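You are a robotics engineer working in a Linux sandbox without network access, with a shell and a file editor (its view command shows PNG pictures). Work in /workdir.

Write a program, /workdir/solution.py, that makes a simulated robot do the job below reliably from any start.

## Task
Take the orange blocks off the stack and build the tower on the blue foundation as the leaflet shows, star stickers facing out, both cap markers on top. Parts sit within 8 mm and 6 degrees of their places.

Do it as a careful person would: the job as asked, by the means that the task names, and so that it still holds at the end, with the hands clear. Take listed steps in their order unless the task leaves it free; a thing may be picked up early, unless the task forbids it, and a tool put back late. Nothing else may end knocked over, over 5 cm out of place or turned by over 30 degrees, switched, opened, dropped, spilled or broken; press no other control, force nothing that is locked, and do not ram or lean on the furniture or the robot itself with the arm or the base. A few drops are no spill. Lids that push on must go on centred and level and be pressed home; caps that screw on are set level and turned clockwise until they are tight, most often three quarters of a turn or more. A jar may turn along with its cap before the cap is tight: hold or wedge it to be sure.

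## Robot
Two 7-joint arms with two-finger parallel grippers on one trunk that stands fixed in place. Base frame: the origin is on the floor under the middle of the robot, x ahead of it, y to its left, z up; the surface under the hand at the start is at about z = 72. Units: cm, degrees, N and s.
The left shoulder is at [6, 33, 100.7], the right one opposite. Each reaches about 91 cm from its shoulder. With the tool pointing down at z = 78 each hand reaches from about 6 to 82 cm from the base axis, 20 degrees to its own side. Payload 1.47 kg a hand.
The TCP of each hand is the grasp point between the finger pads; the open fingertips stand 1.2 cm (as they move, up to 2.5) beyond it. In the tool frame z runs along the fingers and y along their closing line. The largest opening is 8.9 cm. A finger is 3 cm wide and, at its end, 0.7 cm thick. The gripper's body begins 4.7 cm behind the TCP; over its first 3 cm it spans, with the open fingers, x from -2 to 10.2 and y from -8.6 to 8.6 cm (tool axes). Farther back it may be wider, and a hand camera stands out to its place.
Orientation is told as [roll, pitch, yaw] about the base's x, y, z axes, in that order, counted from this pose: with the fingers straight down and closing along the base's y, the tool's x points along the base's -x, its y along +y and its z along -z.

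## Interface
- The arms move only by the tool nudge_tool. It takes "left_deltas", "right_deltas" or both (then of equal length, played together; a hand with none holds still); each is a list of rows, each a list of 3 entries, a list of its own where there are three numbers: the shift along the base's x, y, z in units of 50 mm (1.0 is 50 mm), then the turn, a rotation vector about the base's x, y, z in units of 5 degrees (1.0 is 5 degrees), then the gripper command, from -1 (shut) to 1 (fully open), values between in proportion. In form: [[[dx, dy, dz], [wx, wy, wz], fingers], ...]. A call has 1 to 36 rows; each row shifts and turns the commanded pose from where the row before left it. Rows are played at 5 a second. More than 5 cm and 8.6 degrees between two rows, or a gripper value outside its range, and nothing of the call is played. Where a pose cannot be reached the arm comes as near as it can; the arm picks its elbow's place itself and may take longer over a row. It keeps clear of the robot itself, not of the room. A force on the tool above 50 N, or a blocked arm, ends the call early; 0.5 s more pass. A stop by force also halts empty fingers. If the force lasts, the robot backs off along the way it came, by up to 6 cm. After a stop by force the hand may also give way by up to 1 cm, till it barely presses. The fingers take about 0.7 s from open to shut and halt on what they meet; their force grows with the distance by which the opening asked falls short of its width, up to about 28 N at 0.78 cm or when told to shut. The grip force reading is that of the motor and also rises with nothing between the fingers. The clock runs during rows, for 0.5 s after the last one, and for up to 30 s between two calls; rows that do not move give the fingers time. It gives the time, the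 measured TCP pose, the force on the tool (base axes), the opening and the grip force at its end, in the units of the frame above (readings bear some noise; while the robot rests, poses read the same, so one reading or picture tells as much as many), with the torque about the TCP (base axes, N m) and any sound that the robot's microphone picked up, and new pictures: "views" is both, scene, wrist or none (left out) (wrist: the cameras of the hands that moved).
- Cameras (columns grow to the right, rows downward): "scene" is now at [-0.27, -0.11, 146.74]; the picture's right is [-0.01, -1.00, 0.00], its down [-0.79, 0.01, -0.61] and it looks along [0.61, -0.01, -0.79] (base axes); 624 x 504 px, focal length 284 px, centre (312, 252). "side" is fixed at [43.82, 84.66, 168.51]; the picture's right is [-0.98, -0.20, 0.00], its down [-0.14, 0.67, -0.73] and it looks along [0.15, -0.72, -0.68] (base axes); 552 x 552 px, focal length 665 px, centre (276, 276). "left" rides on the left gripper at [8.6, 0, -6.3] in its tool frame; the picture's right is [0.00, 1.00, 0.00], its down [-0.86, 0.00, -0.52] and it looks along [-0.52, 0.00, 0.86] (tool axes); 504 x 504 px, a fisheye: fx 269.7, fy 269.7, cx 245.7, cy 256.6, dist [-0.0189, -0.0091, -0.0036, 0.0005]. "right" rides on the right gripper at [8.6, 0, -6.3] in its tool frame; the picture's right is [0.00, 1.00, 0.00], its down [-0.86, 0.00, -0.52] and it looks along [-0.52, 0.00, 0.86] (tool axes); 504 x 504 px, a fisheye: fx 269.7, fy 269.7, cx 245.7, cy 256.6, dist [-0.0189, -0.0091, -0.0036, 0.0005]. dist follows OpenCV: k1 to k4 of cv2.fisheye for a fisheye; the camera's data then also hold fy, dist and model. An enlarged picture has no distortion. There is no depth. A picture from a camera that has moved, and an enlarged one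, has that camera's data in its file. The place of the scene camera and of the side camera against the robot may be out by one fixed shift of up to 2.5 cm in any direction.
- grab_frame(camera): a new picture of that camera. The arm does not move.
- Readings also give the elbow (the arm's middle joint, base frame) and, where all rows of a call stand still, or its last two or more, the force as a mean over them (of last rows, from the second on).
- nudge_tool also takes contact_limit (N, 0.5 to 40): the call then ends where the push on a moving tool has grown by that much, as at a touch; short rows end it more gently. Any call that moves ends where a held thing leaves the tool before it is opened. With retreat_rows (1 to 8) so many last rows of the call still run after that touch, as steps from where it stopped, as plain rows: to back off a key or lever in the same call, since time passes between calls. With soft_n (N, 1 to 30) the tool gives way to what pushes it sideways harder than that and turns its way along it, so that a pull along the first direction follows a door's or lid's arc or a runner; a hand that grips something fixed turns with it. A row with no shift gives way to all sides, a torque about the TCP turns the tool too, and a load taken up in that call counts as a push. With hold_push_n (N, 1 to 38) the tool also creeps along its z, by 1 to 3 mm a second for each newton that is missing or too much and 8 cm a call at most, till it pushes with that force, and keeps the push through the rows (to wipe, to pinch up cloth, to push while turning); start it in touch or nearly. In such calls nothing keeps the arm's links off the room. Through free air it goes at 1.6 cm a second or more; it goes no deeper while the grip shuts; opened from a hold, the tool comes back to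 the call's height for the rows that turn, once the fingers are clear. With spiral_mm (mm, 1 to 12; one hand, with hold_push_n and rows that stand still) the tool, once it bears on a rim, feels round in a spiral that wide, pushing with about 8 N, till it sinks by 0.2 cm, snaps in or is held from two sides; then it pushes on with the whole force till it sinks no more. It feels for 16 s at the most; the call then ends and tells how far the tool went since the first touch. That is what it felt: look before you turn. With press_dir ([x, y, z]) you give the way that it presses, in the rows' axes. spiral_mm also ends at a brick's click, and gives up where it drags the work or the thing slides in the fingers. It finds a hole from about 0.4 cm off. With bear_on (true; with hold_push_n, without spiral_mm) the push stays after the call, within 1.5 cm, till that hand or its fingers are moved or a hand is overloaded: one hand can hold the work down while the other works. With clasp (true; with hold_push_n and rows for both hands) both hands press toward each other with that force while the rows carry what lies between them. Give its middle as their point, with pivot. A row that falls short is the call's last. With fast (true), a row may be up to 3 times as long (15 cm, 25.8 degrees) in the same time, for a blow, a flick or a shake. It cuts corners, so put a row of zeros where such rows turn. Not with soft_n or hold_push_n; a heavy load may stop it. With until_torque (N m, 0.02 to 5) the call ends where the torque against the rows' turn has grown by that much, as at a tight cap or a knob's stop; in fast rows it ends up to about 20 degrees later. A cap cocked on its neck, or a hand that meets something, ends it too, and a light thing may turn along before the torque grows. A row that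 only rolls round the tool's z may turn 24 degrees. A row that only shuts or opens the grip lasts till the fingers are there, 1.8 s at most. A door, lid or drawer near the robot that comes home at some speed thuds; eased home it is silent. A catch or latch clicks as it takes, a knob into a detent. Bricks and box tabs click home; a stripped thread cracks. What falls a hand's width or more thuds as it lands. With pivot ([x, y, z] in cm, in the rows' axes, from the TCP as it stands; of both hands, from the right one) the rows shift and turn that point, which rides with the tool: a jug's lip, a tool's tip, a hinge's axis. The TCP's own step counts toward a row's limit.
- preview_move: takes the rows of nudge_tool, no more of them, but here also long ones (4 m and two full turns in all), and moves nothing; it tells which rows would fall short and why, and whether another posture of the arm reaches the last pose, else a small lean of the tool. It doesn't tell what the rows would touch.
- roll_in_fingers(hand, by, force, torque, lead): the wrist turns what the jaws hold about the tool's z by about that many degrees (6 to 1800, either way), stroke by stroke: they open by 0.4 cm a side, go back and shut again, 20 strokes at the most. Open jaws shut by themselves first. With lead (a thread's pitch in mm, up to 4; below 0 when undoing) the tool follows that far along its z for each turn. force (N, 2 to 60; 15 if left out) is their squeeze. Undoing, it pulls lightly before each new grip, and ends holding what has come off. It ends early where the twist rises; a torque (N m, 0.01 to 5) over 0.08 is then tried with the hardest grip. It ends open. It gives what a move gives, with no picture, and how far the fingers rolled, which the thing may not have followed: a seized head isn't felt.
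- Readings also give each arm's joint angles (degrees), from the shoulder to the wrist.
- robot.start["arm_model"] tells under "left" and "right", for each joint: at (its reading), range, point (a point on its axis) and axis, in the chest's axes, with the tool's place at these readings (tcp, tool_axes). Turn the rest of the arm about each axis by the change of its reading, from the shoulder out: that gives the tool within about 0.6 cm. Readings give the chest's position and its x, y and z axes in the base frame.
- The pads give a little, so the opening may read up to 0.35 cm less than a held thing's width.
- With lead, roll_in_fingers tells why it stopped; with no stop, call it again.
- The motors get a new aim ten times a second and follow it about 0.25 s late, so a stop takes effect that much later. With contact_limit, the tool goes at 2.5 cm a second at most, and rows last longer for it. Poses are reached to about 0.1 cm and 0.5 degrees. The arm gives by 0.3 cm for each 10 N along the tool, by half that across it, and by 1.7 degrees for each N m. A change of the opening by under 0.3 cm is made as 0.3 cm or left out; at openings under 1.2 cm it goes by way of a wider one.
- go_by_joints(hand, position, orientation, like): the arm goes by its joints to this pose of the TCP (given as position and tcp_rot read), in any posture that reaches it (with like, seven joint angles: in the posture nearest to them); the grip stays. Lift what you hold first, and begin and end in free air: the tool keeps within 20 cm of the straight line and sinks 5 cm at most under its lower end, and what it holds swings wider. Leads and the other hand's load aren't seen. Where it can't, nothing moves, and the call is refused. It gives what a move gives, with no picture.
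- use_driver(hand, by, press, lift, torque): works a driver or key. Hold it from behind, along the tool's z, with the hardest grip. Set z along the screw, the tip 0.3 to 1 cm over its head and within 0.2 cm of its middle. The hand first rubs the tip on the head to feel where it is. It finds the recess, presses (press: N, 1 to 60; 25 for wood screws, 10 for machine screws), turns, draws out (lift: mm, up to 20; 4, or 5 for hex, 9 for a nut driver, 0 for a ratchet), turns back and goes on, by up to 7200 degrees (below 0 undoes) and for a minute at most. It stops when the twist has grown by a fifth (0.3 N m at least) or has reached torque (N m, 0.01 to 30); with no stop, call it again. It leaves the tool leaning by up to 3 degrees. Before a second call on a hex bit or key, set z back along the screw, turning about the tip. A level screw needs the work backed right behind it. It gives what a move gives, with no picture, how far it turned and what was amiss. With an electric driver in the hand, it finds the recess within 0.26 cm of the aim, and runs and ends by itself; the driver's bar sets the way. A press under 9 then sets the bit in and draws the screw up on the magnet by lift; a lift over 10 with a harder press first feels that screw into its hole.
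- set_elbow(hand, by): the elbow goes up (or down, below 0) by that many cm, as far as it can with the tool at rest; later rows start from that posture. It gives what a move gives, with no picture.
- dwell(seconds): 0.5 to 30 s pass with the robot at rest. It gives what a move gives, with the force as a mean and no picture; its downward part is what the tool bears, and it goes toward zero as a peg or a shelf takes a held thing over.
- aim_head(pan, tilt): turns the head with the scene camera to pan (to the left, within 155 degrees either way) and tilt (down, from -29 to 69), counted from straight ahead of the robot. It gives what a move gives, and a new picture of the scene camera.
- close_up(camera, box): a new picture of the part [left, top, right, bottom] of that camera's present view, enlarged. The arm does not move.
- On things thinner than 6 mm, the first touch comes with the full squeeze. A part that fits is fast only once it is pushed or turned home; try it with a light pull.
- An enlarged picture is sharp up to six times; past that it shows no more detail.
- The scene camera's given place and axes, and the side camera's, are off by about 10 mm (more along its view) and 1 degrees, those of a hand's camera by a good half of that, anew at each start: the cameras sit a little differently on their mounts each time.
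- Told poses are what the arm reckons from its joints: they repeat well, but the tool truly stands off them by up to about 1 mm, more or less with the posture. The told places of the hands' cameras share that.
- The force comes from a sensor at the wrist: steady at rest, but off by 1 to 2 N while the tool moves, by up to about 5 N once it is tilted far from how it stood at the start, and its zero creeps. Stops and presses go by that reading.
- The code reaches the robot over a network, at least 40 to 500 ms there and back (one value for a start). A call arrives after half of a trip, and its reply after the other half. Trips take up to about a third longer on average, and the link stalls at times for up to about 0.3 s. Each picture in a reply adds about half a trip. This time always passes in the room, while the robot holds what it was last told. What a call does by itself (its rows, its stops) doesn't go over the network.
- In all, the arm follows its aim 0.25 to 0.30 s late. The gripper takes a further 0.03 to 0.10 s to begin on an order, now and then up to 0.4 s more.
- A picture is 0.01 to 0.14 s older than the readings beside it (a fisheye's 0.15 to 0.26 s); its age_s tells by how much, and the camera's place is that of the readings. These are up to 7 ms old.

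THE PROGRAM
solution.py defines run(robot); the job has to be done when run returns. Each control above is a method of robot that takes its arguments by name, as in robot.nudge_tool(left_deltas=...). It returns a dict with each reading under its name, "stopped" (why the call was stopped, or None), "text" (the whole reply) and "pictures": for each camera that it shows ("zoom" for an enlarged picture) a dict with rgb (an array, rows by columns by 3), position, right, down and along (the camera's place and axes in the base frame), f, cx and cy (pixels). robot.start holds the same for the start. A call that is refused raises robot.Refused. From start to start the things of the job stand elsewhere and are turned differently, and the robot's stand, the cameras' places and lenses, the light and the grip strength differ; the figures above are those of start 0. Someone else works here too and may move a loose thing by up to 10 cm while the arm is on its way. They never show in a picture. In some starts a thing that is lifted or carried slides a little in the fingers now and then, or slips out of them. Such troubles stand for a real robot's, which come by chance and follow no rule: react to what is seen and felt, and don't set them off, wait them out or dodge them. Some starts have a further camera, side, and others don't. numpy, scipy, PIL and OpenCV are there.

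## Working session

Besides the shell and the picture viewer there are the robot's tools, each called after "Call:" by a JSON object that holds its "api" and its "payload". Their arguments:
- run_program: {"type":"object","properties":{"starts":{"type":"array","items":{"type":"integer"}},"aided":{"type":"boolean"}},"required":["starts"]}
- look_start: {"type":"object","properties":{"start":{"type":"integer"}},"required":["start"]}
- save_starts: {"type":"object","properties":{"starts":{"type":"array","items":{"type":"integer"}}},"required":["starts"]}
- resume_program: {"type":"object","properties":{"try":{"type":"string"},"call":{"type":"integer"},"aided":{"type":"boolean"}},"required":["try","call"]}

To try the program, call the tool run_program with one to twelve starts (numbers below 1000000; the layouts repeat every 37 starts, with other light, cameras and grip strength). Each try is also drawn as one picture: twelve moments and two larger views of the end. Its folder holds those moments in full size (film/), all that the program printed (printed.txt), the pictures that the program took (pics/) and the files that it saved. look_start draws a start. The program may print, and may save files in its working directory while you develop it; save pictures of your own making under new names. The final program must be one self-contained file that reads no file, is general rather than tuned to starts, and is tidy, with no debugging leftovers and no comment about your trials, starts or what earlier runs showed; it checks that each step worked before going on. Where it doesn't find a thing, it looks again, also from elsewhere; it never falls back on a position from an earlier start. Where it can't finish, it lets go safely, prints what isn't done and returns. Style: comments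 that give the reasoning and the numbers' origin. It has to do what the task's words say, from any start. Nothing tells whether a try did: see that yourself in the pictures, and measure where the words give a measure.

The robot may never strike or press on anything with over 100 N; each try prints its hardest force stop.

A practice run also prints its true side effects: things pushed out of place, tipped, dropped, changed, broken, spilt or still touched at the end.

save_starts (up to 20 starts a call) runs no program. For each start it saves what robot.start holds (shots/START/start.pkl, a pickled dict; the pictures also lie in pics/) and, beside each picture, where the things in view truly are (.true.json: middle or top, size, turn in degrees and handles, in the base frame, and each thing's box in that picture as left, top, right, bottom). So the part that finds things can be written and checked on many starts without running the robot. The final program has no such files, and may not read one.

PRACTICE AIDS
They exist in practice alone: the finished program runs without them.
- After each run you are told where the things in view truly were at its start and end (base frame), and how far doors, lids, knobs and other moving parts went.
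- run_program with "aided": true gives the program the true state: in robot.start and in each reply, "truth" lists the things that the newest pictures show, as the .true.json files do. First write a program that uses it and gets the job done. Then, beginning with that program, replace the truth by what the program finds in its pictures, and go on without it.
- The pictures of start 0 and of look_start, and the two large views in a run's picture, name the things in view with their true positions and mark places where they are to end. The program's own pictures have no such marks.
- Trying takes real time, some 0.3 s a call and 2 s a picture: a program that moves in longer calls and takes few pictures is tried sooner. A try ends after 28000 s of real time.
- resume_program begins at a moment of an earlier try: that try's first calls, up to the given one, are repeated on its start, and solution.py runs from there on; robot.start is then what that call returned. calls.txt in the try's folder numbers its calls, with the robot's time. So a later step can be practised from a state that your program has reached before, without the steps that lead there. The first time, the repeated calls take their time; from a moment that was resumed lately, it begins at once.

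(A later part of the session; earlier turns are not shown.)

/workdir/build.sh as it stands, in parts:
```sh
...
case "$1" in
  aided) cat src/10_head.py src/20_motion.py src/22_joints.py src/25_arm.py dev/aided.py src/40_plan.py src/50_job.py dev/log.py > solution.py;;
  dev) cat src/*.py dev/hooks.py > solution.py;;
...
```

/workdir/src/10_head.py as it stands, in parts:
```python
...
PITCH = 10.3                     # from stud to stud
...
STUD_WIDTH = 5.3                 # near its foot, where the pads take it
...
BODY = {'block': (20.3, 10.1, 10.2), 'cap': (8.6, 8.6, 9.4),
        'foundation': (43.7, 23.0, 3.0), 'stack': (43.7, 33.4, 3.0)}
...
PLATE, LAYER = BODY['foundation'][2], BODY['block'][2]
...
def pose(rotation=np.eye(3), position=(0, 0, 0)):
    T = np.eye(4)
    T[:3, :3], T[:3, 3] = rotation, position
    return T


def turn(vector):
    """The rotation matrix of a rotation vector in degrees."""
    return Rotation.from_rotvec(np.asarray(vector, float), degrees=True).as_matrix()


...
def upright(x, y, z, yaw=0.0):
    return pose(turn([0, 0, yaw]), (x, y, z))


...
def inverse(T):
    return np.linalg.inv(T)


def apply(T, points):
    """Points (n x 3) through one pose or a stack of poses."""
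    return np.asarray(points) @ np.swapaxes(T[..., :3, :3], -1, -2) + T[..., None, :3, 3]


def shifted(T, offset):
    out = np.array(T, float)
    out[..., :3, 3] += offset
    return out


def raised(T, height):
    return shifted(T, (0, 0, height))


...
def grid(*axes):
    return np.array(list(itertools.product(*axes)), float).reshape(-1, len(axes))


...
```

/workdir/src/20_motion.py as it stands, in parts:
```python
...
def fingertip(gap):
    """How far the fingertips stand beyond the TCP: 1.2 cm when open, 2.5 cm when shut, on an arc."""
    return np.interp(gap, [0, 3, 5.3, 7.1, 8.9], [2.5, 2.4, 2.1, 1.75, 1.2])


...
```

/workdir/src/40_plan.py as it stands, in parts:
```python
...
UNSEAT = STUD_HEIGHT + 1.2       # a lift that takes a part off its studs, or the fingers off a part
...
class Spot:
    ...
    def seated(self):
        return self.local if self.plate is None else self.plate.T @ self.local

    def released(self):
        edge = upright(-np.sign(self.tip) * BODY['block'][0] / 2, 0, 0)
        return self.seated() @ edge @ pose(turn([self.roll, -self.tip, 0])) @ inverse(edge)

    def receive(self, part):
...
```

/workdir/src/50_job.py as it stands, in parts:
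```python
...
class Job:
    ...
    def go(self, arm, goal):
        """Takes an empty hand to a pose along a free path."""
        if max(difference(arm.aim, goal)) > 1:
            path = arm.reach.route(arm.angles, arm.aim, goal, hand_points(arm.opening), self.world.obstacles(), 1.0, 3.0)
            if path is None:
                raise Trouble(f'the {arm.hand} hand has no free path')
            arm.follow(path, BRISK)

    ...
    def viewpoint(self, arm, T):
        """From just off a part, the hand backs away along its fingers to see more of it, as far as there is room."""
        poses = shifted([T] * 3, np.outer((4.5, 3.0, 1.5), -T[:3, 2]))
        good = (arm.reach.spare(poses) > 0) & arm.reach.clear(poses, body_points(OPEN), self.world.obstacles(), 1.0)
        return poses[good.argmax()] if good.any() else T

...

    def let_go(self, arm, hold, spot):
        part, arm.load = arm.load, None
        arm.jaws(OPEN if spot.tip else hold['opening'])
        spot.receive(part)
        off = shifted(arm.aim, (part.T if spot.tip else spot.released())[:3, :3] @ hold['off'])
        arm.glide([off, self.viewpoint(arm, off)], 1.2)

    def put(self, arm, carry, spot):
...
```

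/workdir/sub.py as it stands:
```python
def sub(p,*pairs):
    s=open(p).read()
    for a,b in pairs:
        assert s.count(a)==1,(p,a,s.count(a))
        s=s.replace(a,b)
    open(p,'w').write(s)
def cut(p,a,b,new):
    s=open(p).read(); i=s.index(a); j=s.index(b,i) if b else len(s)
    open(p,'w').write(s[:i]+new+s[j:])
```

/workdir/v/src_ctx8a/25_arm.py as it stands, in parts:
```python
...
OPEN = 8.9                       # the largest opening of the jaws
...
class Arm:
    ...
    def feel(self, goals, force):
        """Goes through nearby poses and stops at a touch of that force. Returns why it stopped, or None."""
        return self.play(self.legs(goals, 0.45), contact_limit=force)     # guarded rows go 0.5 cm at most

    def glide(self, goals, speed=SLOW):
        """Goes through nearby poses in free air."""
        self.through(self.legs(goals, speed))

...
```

View /workdir/v/m.png

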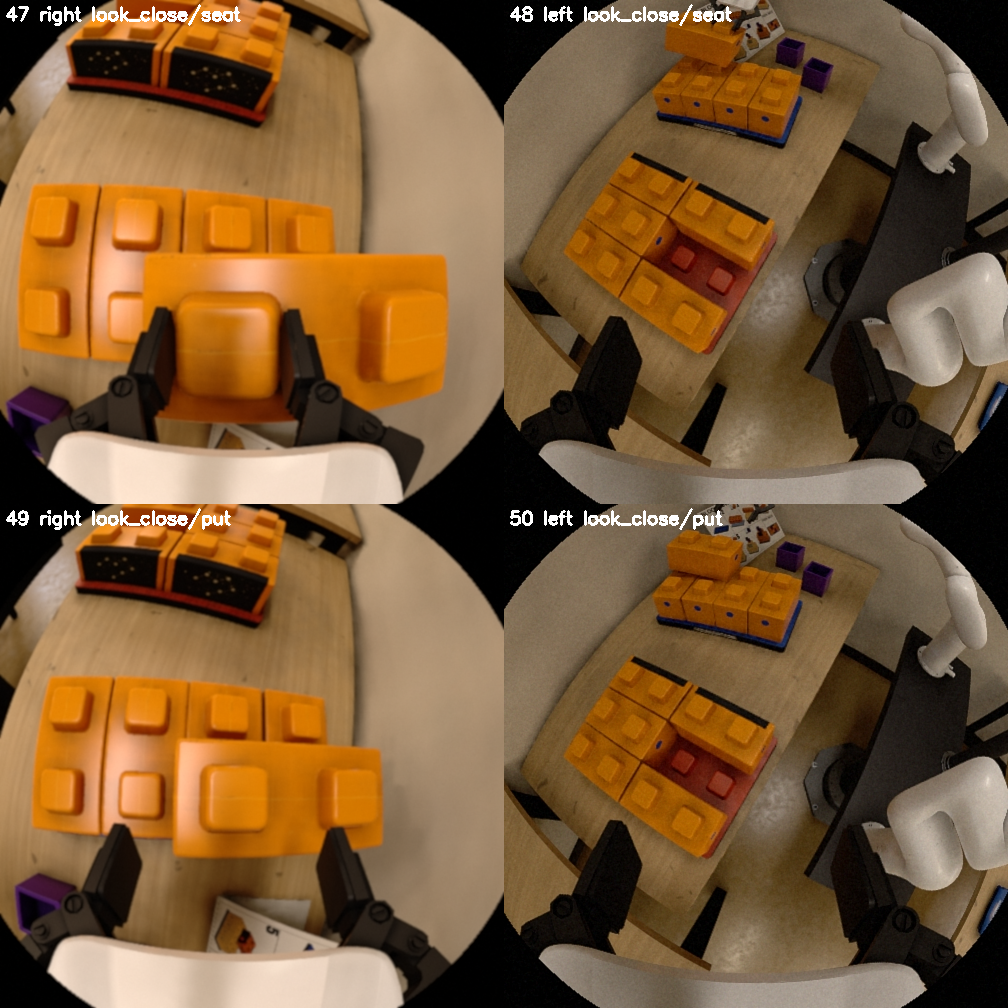

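```bash
cd /workdir && export OMP_NUM_THREADS=1 && python3 - <<'EOF'
from sub import *
sub('src/40_plan.py',
("""        edge = upright(-np.sign(self.tip) * BODY['block'][0] / 2, 0, 0)
        return self.seated() @ edge @ pose(turn([self.roll, -self.tip, 0])) @ inverse(edge)
""","""        \"\"\"The pose in which the part is let go. Tipping draws the sockets' far rims in, which is made up for.\"\"\"
        edge = upright(-np.sign(self.tip) * BODY['block'][0] / 2, 0, 0)
        return self.seated() @ edge @ pose(turn([self.roll, -self.tip, 0]), (self.tip / 55, 0, 0)) @ inverse(edge)
"""))
sub('src/50_job.py',
("""        arm.glide([off, self.viewpoint(arm, off)], 1.2)
""","""        if spot.tip:
            arm.glide([off])
            self.nudge_home(arm, spot)
        arm.glide([off, self.viewpoint(arm, off)], 1.2)
"""),
("""    def let_go(self, arm, hold, spot):""","""    def nudge_home(self, arm, spot):
        \"\"\"A block that came in tipped may hang on the far stud below it, and then it leans 1.5 cm toward the robot.

        The back of the far finger pushes its near stud outward, and stops 0.7 cm short of a block that sits.
        \"\"\"
        outward = np.sign(spot.tip) * spot.seated()[:3, 0]
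        corners = apply(arm.aim, grid([-1.5, 1.5], [-OPEN / 2 - 0.7, OPEN / 2 + 0.7], [fingertip(OPEN)]))
        aim = spot.seated()[:3, 3] + (0, 0, LAYER + 1.0) - outward * ((PITCH + STUD_WIDTH) / 2 + 0.7)
        end = shifted(arm.aim, aim - corners[np.argmax(corners @ (outward - (0, 0, 1)))])
        start = shifted(end, -2.5 * outward)
        arm.glide([raised(start, UNSEAT)], 1.2)
        arm.feel([start, end], 4)
        arm.glide([raised(start, UNSEAT)], 1.2)

    def let_go(self, arm, hold, spot):"""))
EOF
for s in 111 112 118 120; do echo "== $s"; awk '/SABOTAGE/{n++} n>0' runs/019_start$s/out.txt | grep -v "confirm block ok\|confirm foundation ok\|grip ok\|foundation \[" | tail -32 | cut -c1-150 | if [ $s = 111 ]; then cat; else tail -9; fi; done
```

```text
== 111
   [166] review, missing [] 15.6s
       cap [ 57.2 -28.2  76.6] err -0.04 0.12 0.29 yaw 0.5 tilt 90/90 on None astray [ 82. -45. -47.]
t=958 call 437 next: right cap [ 57.2 -28.2  76.6] lean -25 w 0.8 tip 0.0 -> ('rest', array([ 49.3, -35. ,  72. ]), 0) 5.0s
   [168] confirm cap ok err -0.32 -0.24 0.05 yaw 0.8 tilt 91/90 0.89/75 grp 0.89 1.1s
Looking again, as the grip on a cap failed.
   [178] review, missing [] 14.5s
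       cap [ 57.5 -28.6  76.6] err -0.05 0.16 0.33 yaw 0.3 tilt 89/90 on None astray [ 81. -45. -48.]
t=1034 call 469 next: right cap [ 57.5 -28.6  76.6] lean 0 w 8.6 tip 0.0 -> ('rest', array([ 53.3, -39. ,  72. ]), 0) 4.1s
Looking again, as the right hand has no free path.
   [188] review, missing [] 16.2s
       cap [ 57.6 -28.5  76.5] err 0.04 0.18 0.24 yaw 0.3 tilt 89/90 on None astray [ 81. -45. -48.]
t=1084 call 492 next: right cap [ 57.6 -28.5  76.5] lean -25 w 0.8 tip 0.0 -> ('rest', array([ 53.3, -35. ,  72. ]), 0) 5.5s
   [190] confirm cap ok err -0.25 -0.25 0.09 yaw 0.5 tilt 91/90 0.86/77 grp 0.86 1.0s
Looking again, as the grip on a cap failed.
   [200] review, missing [] 16.1s
       cap [ 57.9 -28.9  76.6] err -0.08 0.10 0.36 yaw 0.2 tilt 89/90 on None astray [ 81. -45. -48.]
t=1162 call 524 next: right cap [ 57.9 -28.9  76.6] lean -25 w 0.8 tip 0.0 -> ('rest', array([ 61.3, -35. ,  72. ]), 0) 5.7s
   [202] confirm cap ok err -0.32 -0.30 0.09 yaw 0.7 tilt 91/90 0.86/78 grp 0.86 1.1s
Looking again, as the grip on a cap failed.
   [212] review, missing [] 16.0s
       cap [ 58.2 -29.3  76.5] err -0.06 0.03 0.24 yaw 0.1 tilt 90/90 on None astray [ 81. -45. -46.]
t=1238 call 556 next: right cap [ 60.4 -49.8  72. ] lean 20 w 0.8 tip 0 -> step 6, front cap 4.1s
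   [214] confirm cap ok err -0.05 0.05 0.00 yaw 0.5 tilt 0/0 0.95/87 grp 0.95 0.8s
      touch 2.05 above goal; stopped in row 13 (right hand): the force on the tool change
   [218] confirm cap ok err -0.13 0.05 0.10 yaw 0.1 tilt 0/0 0.83/102 grp 0.80 1.1s
next: nothing 8.1s
   [228] review, missing [] 9.1s
       cap [ 58.1 -29.2  76.6] err -0.11 0.13 0.34 yaw 0.1 tilt 89/90 on None astray [ 82. -44. -48.]
next: nothing 8.1s
Not done: step 6, back cap.
done t 1356 real 2261 looks 228
verdict [0.27, 0.07, 0.19, 0.15, 0.22, 0.28, 0.25, 0.37, 0.2, 0.47, 14.63, 0.12] [True, True]
== 112
t=671 call 279 next: left block [47.5 43.7 75. ] lean 0 w 5.3 tip 0 -> step 4, block 2 1.7s
      touch 2.03 above goal; stopped in row 16 (left hand): the force on the tool changed
next: nothing 1.6s
   [118] review, missing [] 12.6s
       block [52.2 10.2 77.1] err -0.06 0.13 0.03 yaw 0.1 tilt 88/88 on None astray [87. 11. 12.]
next: nothing 1.5s
Not done: step 4, block 1; step 5, back starred block; step 5, front starred block; step 6, back cap; step 6, front cap.
done t 784 real 1460 looks 118
verdict [0.39, 0.24, 0.22, 0.06, 0.25, 0.19, 10.06, 0.1, 45.79, 37.43, 50.61, 49.64] [False, False]
== 118
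   [164] review, missing [] 14.5s
       cap [ 60.8 -21.3  76.6] err 0.12 -0.00 0.24 yaw -13.3 tilt 90/90 on None astray [-93. -52. -93.]
next: nothing 9.8s
   [174] review, missing [] 9.6s
       cap [ 60.7 -21.3  76.6] err 0.09 0.03 0.23 yaw -7.9 tilt 90/90 on None astray [-93. -52. -94.]
next: nothing 9.9s
Not done: step 6, front cap.
done t 1147 real 1857 looks 174
verdict [0.17, 0.26, 0.19, 0.18, 0.07, 0.17, 0.27, 0.25, 0.22, 0.32, 0.12, 14.56] [True, True]
== 120
      touch 2.11 above goal; stopped in row 13 (right hand): the force on the tool change
   [152] confirm cap ok err 0.06 0.14 0.10 yaw 0.3 tilt 0/0 0.85/110 grp 0.87 0.9s
next: nothing 8.2s
   [162] review, missing [] 8.5s
       cap [ 29.3 -64.8  76.4] err 0.15 0.21 0.12 yaw -9.5 tilt 90/90 on None astray [-61.  81. -81.]
next: nothing 8.5s
Not done: step 6, front cap.
done t 990 real 1696 looks 162
verdict [0.22, 0.14, 0.28, 0.1, 0.08, 0.21, 0.15, 0.11, 0.25, 0.23, 0.24, 14.73] [True, True]
```

```bash
cd /workdir && cat build.sh && wc -l src/*.py
```

```text
#!/bin/bash
# build.sh [aided|dev]: concatenates src/*.py into solution.py
cd /workdir
case "$1" in
  aided) cat src/10_head.py src/20_motion.py src/22_joints.py src/25_arm.py dev/aided.py src/40_plan.py src/50_job.py dev/log.py > solution.py;;
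  dev) cat src/*.py dev/hooks.py > solution.py;;
  sab) cat src/*.py dev/hooks.py dev/sabotage.py > solution.py;;
  *) cat src/*.py > solution.py;;
esac
python3 -c "import ast;ast.parse(open('solution.py').read())"
   284 src/10_head.py
   198 src/20_motion.py
    83 src/22_joints.py
    94 src/25_arm.py
   115 src/30_view.py
   189 src/32_fit.py
   114 src/34_search.py
   238 src/36_eyes.py
   365 src/40_plan.py
   271 src/50_job.py
  1951 total
```

```bash
cd /workdir && cat src/50_job.py
```

```text
# ---------------------------------------------------------------- the job

def tool_pose(arm, x, y, z, camera_side, lean):
    """The left hand with its camera to that side (a bearing) and its fingers leaning that way; the right mirrors it."""
    side = np.sign(arm.reach.shoulder[1])
    return pose(turn([0, 0, side * camera_side + 180]) @ turn([0, lean, 0]) @ DOWN, (x, side * y, z))


PARKED = (34, 44, 126, -60, 45)          # out of the other arm's way, with the middle of the table in view
# High views of the whole table. The hand turns widely between them, which shows how its camera sits.
ROUND = (PARKED, (42, 44, 124, 120, 0), (44, 44, 124, 0, 35), (44, 16, 124, -40, 40), (46, 8, 124, -90, 0))
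OTHER_ROUND = ((30, 52, 124, -30, 35), (52, 42, 124, -70, 40), (58, 30, 124, 30, 25), (56, 10, 124, -60, 20),
               (36, 18, 124, 0, 15))
SLIDE_PER_GAP = 4.0                      # the stud's taper: the jaws close by 1 mm as it slides out by 4 mm
MOST_CARRIES = 45                        # twelve parts, with ample room for relays and mishaps


class Job:
    def __init__(self, robot):
        self.arms = {hand: Arm(robot, hand) for hand in HANDS}
        self.world = World()
        self.eyes = Eyes(robot, self.world, self.arms)
        self.planner = Planner(self.world, {hand: arm.reach for hand, arm in self.arms.items()})
        self.rounds = itertools.cycle((ROUND, OTHER_ROUND))
        self.missing = []            # things that the latest survey did not find; each survey seeks them anew

    # ---- getting about

    def other(self, arm):
        return self.arms[other_hand(arm.hand)]

    def go(self, arm, goal):
        """Takes an empty hand to a pose along a free path."""
        if max(difference(arm.aim, goal)) > 1:
            path = arm.reach.route(arm.angles, arm.aim, goal, hand_points(arm.opening), self.world.obstacles(), 1.0, 3.0)
            if path is None:
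                raise Trouble(f'the {arm.hand} hand has no free path')
            arm.follow(path, BRISK)

    def rise(self, arm):
        """Takes an empty hand up over everything; where no path seems free, by feeling its way."""
        perch = arm.reach.perch(arm.aim, self.world.obstacles())
        try:
            self.go(arm, perch)
        except Trouble:
            arm.feel([perch], 10)

    def travel(self, arm, goal, posture=None):
        """Takes an empty hand up, over by its joints, and down to a pose, so that it arrives in a chosen posture."""
        obstacles, joints = self.world.obstacles(), arm.reach.joints
        self.rise(arm)
        if posture is None:
            posture = joints.postures(arm.reach.perch(goal, obstacles), [0])[0]
        home = joints.postures(tool_pose(arm, 42, 36, 128, 0, 0), [0])[0]
        # A wide swing can be refused, as the tool would stray too far from the straight line; smaller ones are not.
        for stops in ([posture], [(arm.angles + posture) / 2, posture], [home, posture]):
            if all(joints.clear_between(arm.angles, stop, obstacles) and arm.swing(stop) for stop in stops):
                return self.go(arm, goal)
        raise Trouble(f'the {arm.hand} arm cannot change its posture')

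    def park(self, arm):
        goal = tool_pose(arm, *PARKED)
        if max(difference(arm.aim, goal)) > 3:
            self.travel(arm, goal)

    def viewpoint(self, arm, T):
        """From just off a part, the hand backs away along its fingers to see more of it, as far as there is room."""
        poses = shifted([T] * 3, np.outer((4.5, 3.0, 1.5), -T[:3, 2]))
        good = (arm.reach.spare(poses) > 0) & arm.reach.clear(poses, body_points(OPEN), self.world.obstacles(), 1.0)
        return poses[good.argmax()] if good.any() else T

    # ---- looking

    def look_round(self, places):
        views = []
        for arm in self.arms.values():
            self.park(self.other(arm))
            if arm.opening < OPEN:
                self.rise(arm)
                arm.jaws(OPEN)
            for place in places:
                with contextlib.suppress(Trouble):           # the other views will do
                    self.travel(arm, tool_pose(arm, *place))
                    views.append(self.eyes.look(arm))
        return views

    def survey(self, doubtful=()):
        """Looks over the whole table, and again from other places while something does not show."""
        self.missing += doubtful
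        for places in itertools.islice(self.rounds, 3):
            views = self.look_round(places)
            self.missing = self.eyes.review(views, self.missing) if self.eyes.calibrated else self.eyes.discover(views)
            if not self.missing:
                break
        self.planner.recount()
        for part in self.missing:
            print(f'A {part.kind} is nowhere to be seen.')
        if not self.eyes.calibrated or any(part.kind not in GRIPS for part in self.missing):
            raise GiveUp('the kit was not found')
        self.world.note_walls()

    def look_close(self, arm):
        """Views from a hand and from the parked one. Only the first tells exactly where things are for that hand."""
        views = [self.eyes.look(arm), self.eyes.look(self.other(arm))]
        views[1].slack *= 8
        return views

    # ---- one carry

    def confirm(self, views, part):
        """Measures a thing from near by. Returns whether it is still where it was."""
        expected = part.T
        if not self.eyes.confirm(views, part):
            raise Trouble(f'the {part.kind} does not show where it should')
        return near(expected, part.T, 1.5, 8)

    def take(self, arm, carry):
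        """Grips the part and lifts it clear."""
        part, grip = carry.part, carry.grip
        self.park(self.other(arm))
        self.rise(arm)
        arm.opening = grip['opening']
        self.travel(arm, self.viewpoint(arm, stand_off(part.T, grip)), carry.posture)
        if abs(arm.gap - arm.opening) > 0.3:
            arm.jaws(arm.opening)
        if not self.confirm(self.look_close(arm), part):
            raise Trouble(f'the {part.kind} has been moved')
        touched = arm.feel([stand_off(part.T, grip), part.T @ grip['T']], 7)
        if not touched:
            arm.jaws(0)
        if touched or abs(arm.gap - grip['width']) > 0.45:
            arm.jaws(grip['opening'])
            arm.glide([stand_off(part.T, grip)])
            raise Trouble(f'the grip on a {part.kind} failed')
        sidestep, first_gap = self.planner.sidestep(part, part.T), arm.gap
        arm.load, arm.held, part.plate = part, inverse(arm.T) @ part.T, None
        arm.glide([raised(arm.aim, grip['lift'])])
        if carry.rough:
            arm.held = inverse(carry.hold['T'])
        else:
            slide = SLIDE_PER_GAP * max(first_gap - arm.gap, 0)
            arm.held = inverse(arm.T) @ raised(part.T, -slide)
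            arm.glide([raised(arm.aim, slide), shifted(arm.aim, sidestep + (0, 0, slide))])

    def bring(self, arm, carry, spot):
        """Carries the load to just beside and over the spot."""
        hover, hull, obstacles = self.planner.errand(carry, arm.held, spot)
        if near(arm.aim, hover, 4, 8):
            return arm.glide([hover])
        paths = (arm.reach.route(arm.angles, arm.aim, hover, hull, obstacles, margin, 1.5) for margin in MARGINS)
        path = next((path for path in paths if path is not None), None)
        if path is None:
            raise Trouble(f'the {carry.part.kind} has no free path')
        arm.follow(path, STEADY)

    def seat(self, arm, carry, spot):
        """Measures the load and its spot, and lowers it by touch till it sits down."""
        part = carry.part
        # A socket takes a stud from 6 mm off. Should it ride on the stud twice all the same, places round it are tried.
        for offset in ((0, 0), (0, 0), (0.8, 0), (-0.8, 0), (0, 0.8), (0, -0.8)):
            self.bring(arm, carry, spot)
            views = self.look_close(arm)
            still = not spot.plate or self.confirm(views, spot.plate)
            if not self.eyes.check_grip(views, arm):
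                raise Trouble(f'the {part.kind} has turned in the fingers')
            if not still and not self.planner.within_reach(carry, spot):
                raise Trouble(f'the {spot.plate.kind} has been moved out of reach')
            if still:
                goal = shifted(spot.released() @ inverse(arm.held), spot.seated()[:3, :2] @ offset)
                touched = arm.feel([raised(goal, HOVER), raised(goal, -2)], 5)
                height = arm.T[2, 3] - goal[2, 3]
                if touched and height < STUD_HEIGHT / 2:
                    return
                arm.glide([raised(arm.aim, max(HOVER - height, 1))])
        raise Trouble(f'the {part.kind} does not sit down')

    def nudge_home(self, arm, spot):
        """A block that came in tipped may hang on the far stud below it, and then it leans 1.5 cm toward the robot.

        The back of the far finger pushes its near stud outward, and stops 0.7 cm short of a block that sits.
        """
        outward = np.sign(spot.tip) * spot.seated()[:3, 0]
        corners = apply(arm.aim, grid([-1.5, 1.5], [-OPEN / 2 - 0.7, OPEN / 2 + 0.7], [fingertip(OPEN)]))
        aim = spot.seated()[:3, 3] + (0, 0, LAYER + 1.0) - outward * ((PITCH + STUD_WIDTH) / 2 + 0.7)
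        end = shifted(arm.aim, aim - corners[np.argmax(corners @ (outward - (0, 0, 1)))])
        start = shifted(end, -2.5 * outward)
        arm.glide([raised(start, UNSEAT)], 1.2)
        arm.feel([start, end], 4)
        arm.glide([raised(start, UNSEAT)], 1.2)

    def let_go(self, arm, hold, spot):
        part, arm.load = arm.load, None
        arm.jaws(OPEN if spot.tip else hold['opening'])
        spot.receive(part)
        off = shifted(arm.aim, (part.T if spot.tip else spot.released())[:3, :3] @ hold['off'])
        if spot.tip:
            arm.glide([off])
            self.nudge_home(arm, spot)
        arm.glide([off, self.viewpoint(arm, off)], 1.2)

    def put(self, arm, carry, spot):
        """Sets the load down on a spot, lets go, and checks how it stands."""
        if carry.rough:
            self.bring(arm, carry, spot)
            arm.feel([spot.released() @ carry.hold['T']], 4)
            return self.let_go(arm, carry.hold, spot)
        self.seat(arm, carry, spot)
        self.let_go(arm, carry.hold, spot)
        if not self.confirm(self.look_close(arm), carry.part) or (spot.slot and not spot.slot.holds(carry.part)):
            raise Trouble(f'the {carry.part.kind} does not stand as it should')

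    def unload(self, arm, carry, origin):
        """Sets a load down that can't go on: on a free spot if there is a way, else gently on whatever is below."""
        for spot in itertools.islice(self.planner.refuges(carry, origin), 4):
            if arm.load:
                with contextlib.suppress(Trouble):
                    self.put(arm, carry, spot)
        if arm.load:
            with contextlib.suppress(Trouble):
                arm.feel([raised(arm.aim, TABLE - arm.aim[2, 3])], 5)
            arm.load = None
            arm.jaws(carry.hold['opening'])

    def carry_out(self, carry):
        """Makes one carry, and then looks over the whole table if anything is in doubt or a step is finished."""
        arm, part, plates = self.arms[carry.hand], carry.part, (self.world.stack, self.world.foundation)
        origin = [] if part.astray() else [Spot(part.plate, inverse(part.plate.T) @ part.T if part.plate else part.T)]
        step, doubtful = self.planner.open_step(), [part] if carry.rough else []
        try:
            self.take(arm, carry)
            self.put(arm, carry, carry.spot)
        except Trouble as trouble:
            print(f'Looking again, as {trouble}.')
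            doubtful = [part]
            if arm.load:
                self.unload(arm, carry, origin)
        self.planner.tried[part] = self.planner.tried[part] + [carry] if doubtful else []
        # A close view suits the hand that took it, but its errors of a millimetre or two must not add up.
        for plate in filter(self.world.unmoved, plates):
            self.world.move(plate, self.world.surveyed[plate])
        if doubtful or step is not self.planner.open_step() or not all(map(self.world.unmoved, plates)):
            self.survey(doubtful)

    def build(self):
        """Works till a look over the whole table shows the finished tower, or leaves no way to go on."""
        self.survey()
        for _ in range(MOST_CARRIES):
            if self.planner.open_step() is None:
                return
            carry = self.planner.next_carry()
            if carry is None:
                self.survey()
                carry = self.planner.next_carry()
            if carry is None:
                return
            self.carry_out(carry)


def run(robot):
    job = Job(robot)
    try:
        job.build()
    except (GiveUp, Trouble, robot.Refused) as why:
        print(f'Stopping, as {why}.')
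    for arm in job.arms.values():
        with contextlib.suppress(Trouble, robot.Refused):
            job.park(arm)
    undone = [slot.name for slot in job.planner.slots if not slot.part]
    print('Not done: ' + '; '.join(undone) + '.' if undone else 'The tower stands as the leaflet shows.')
```

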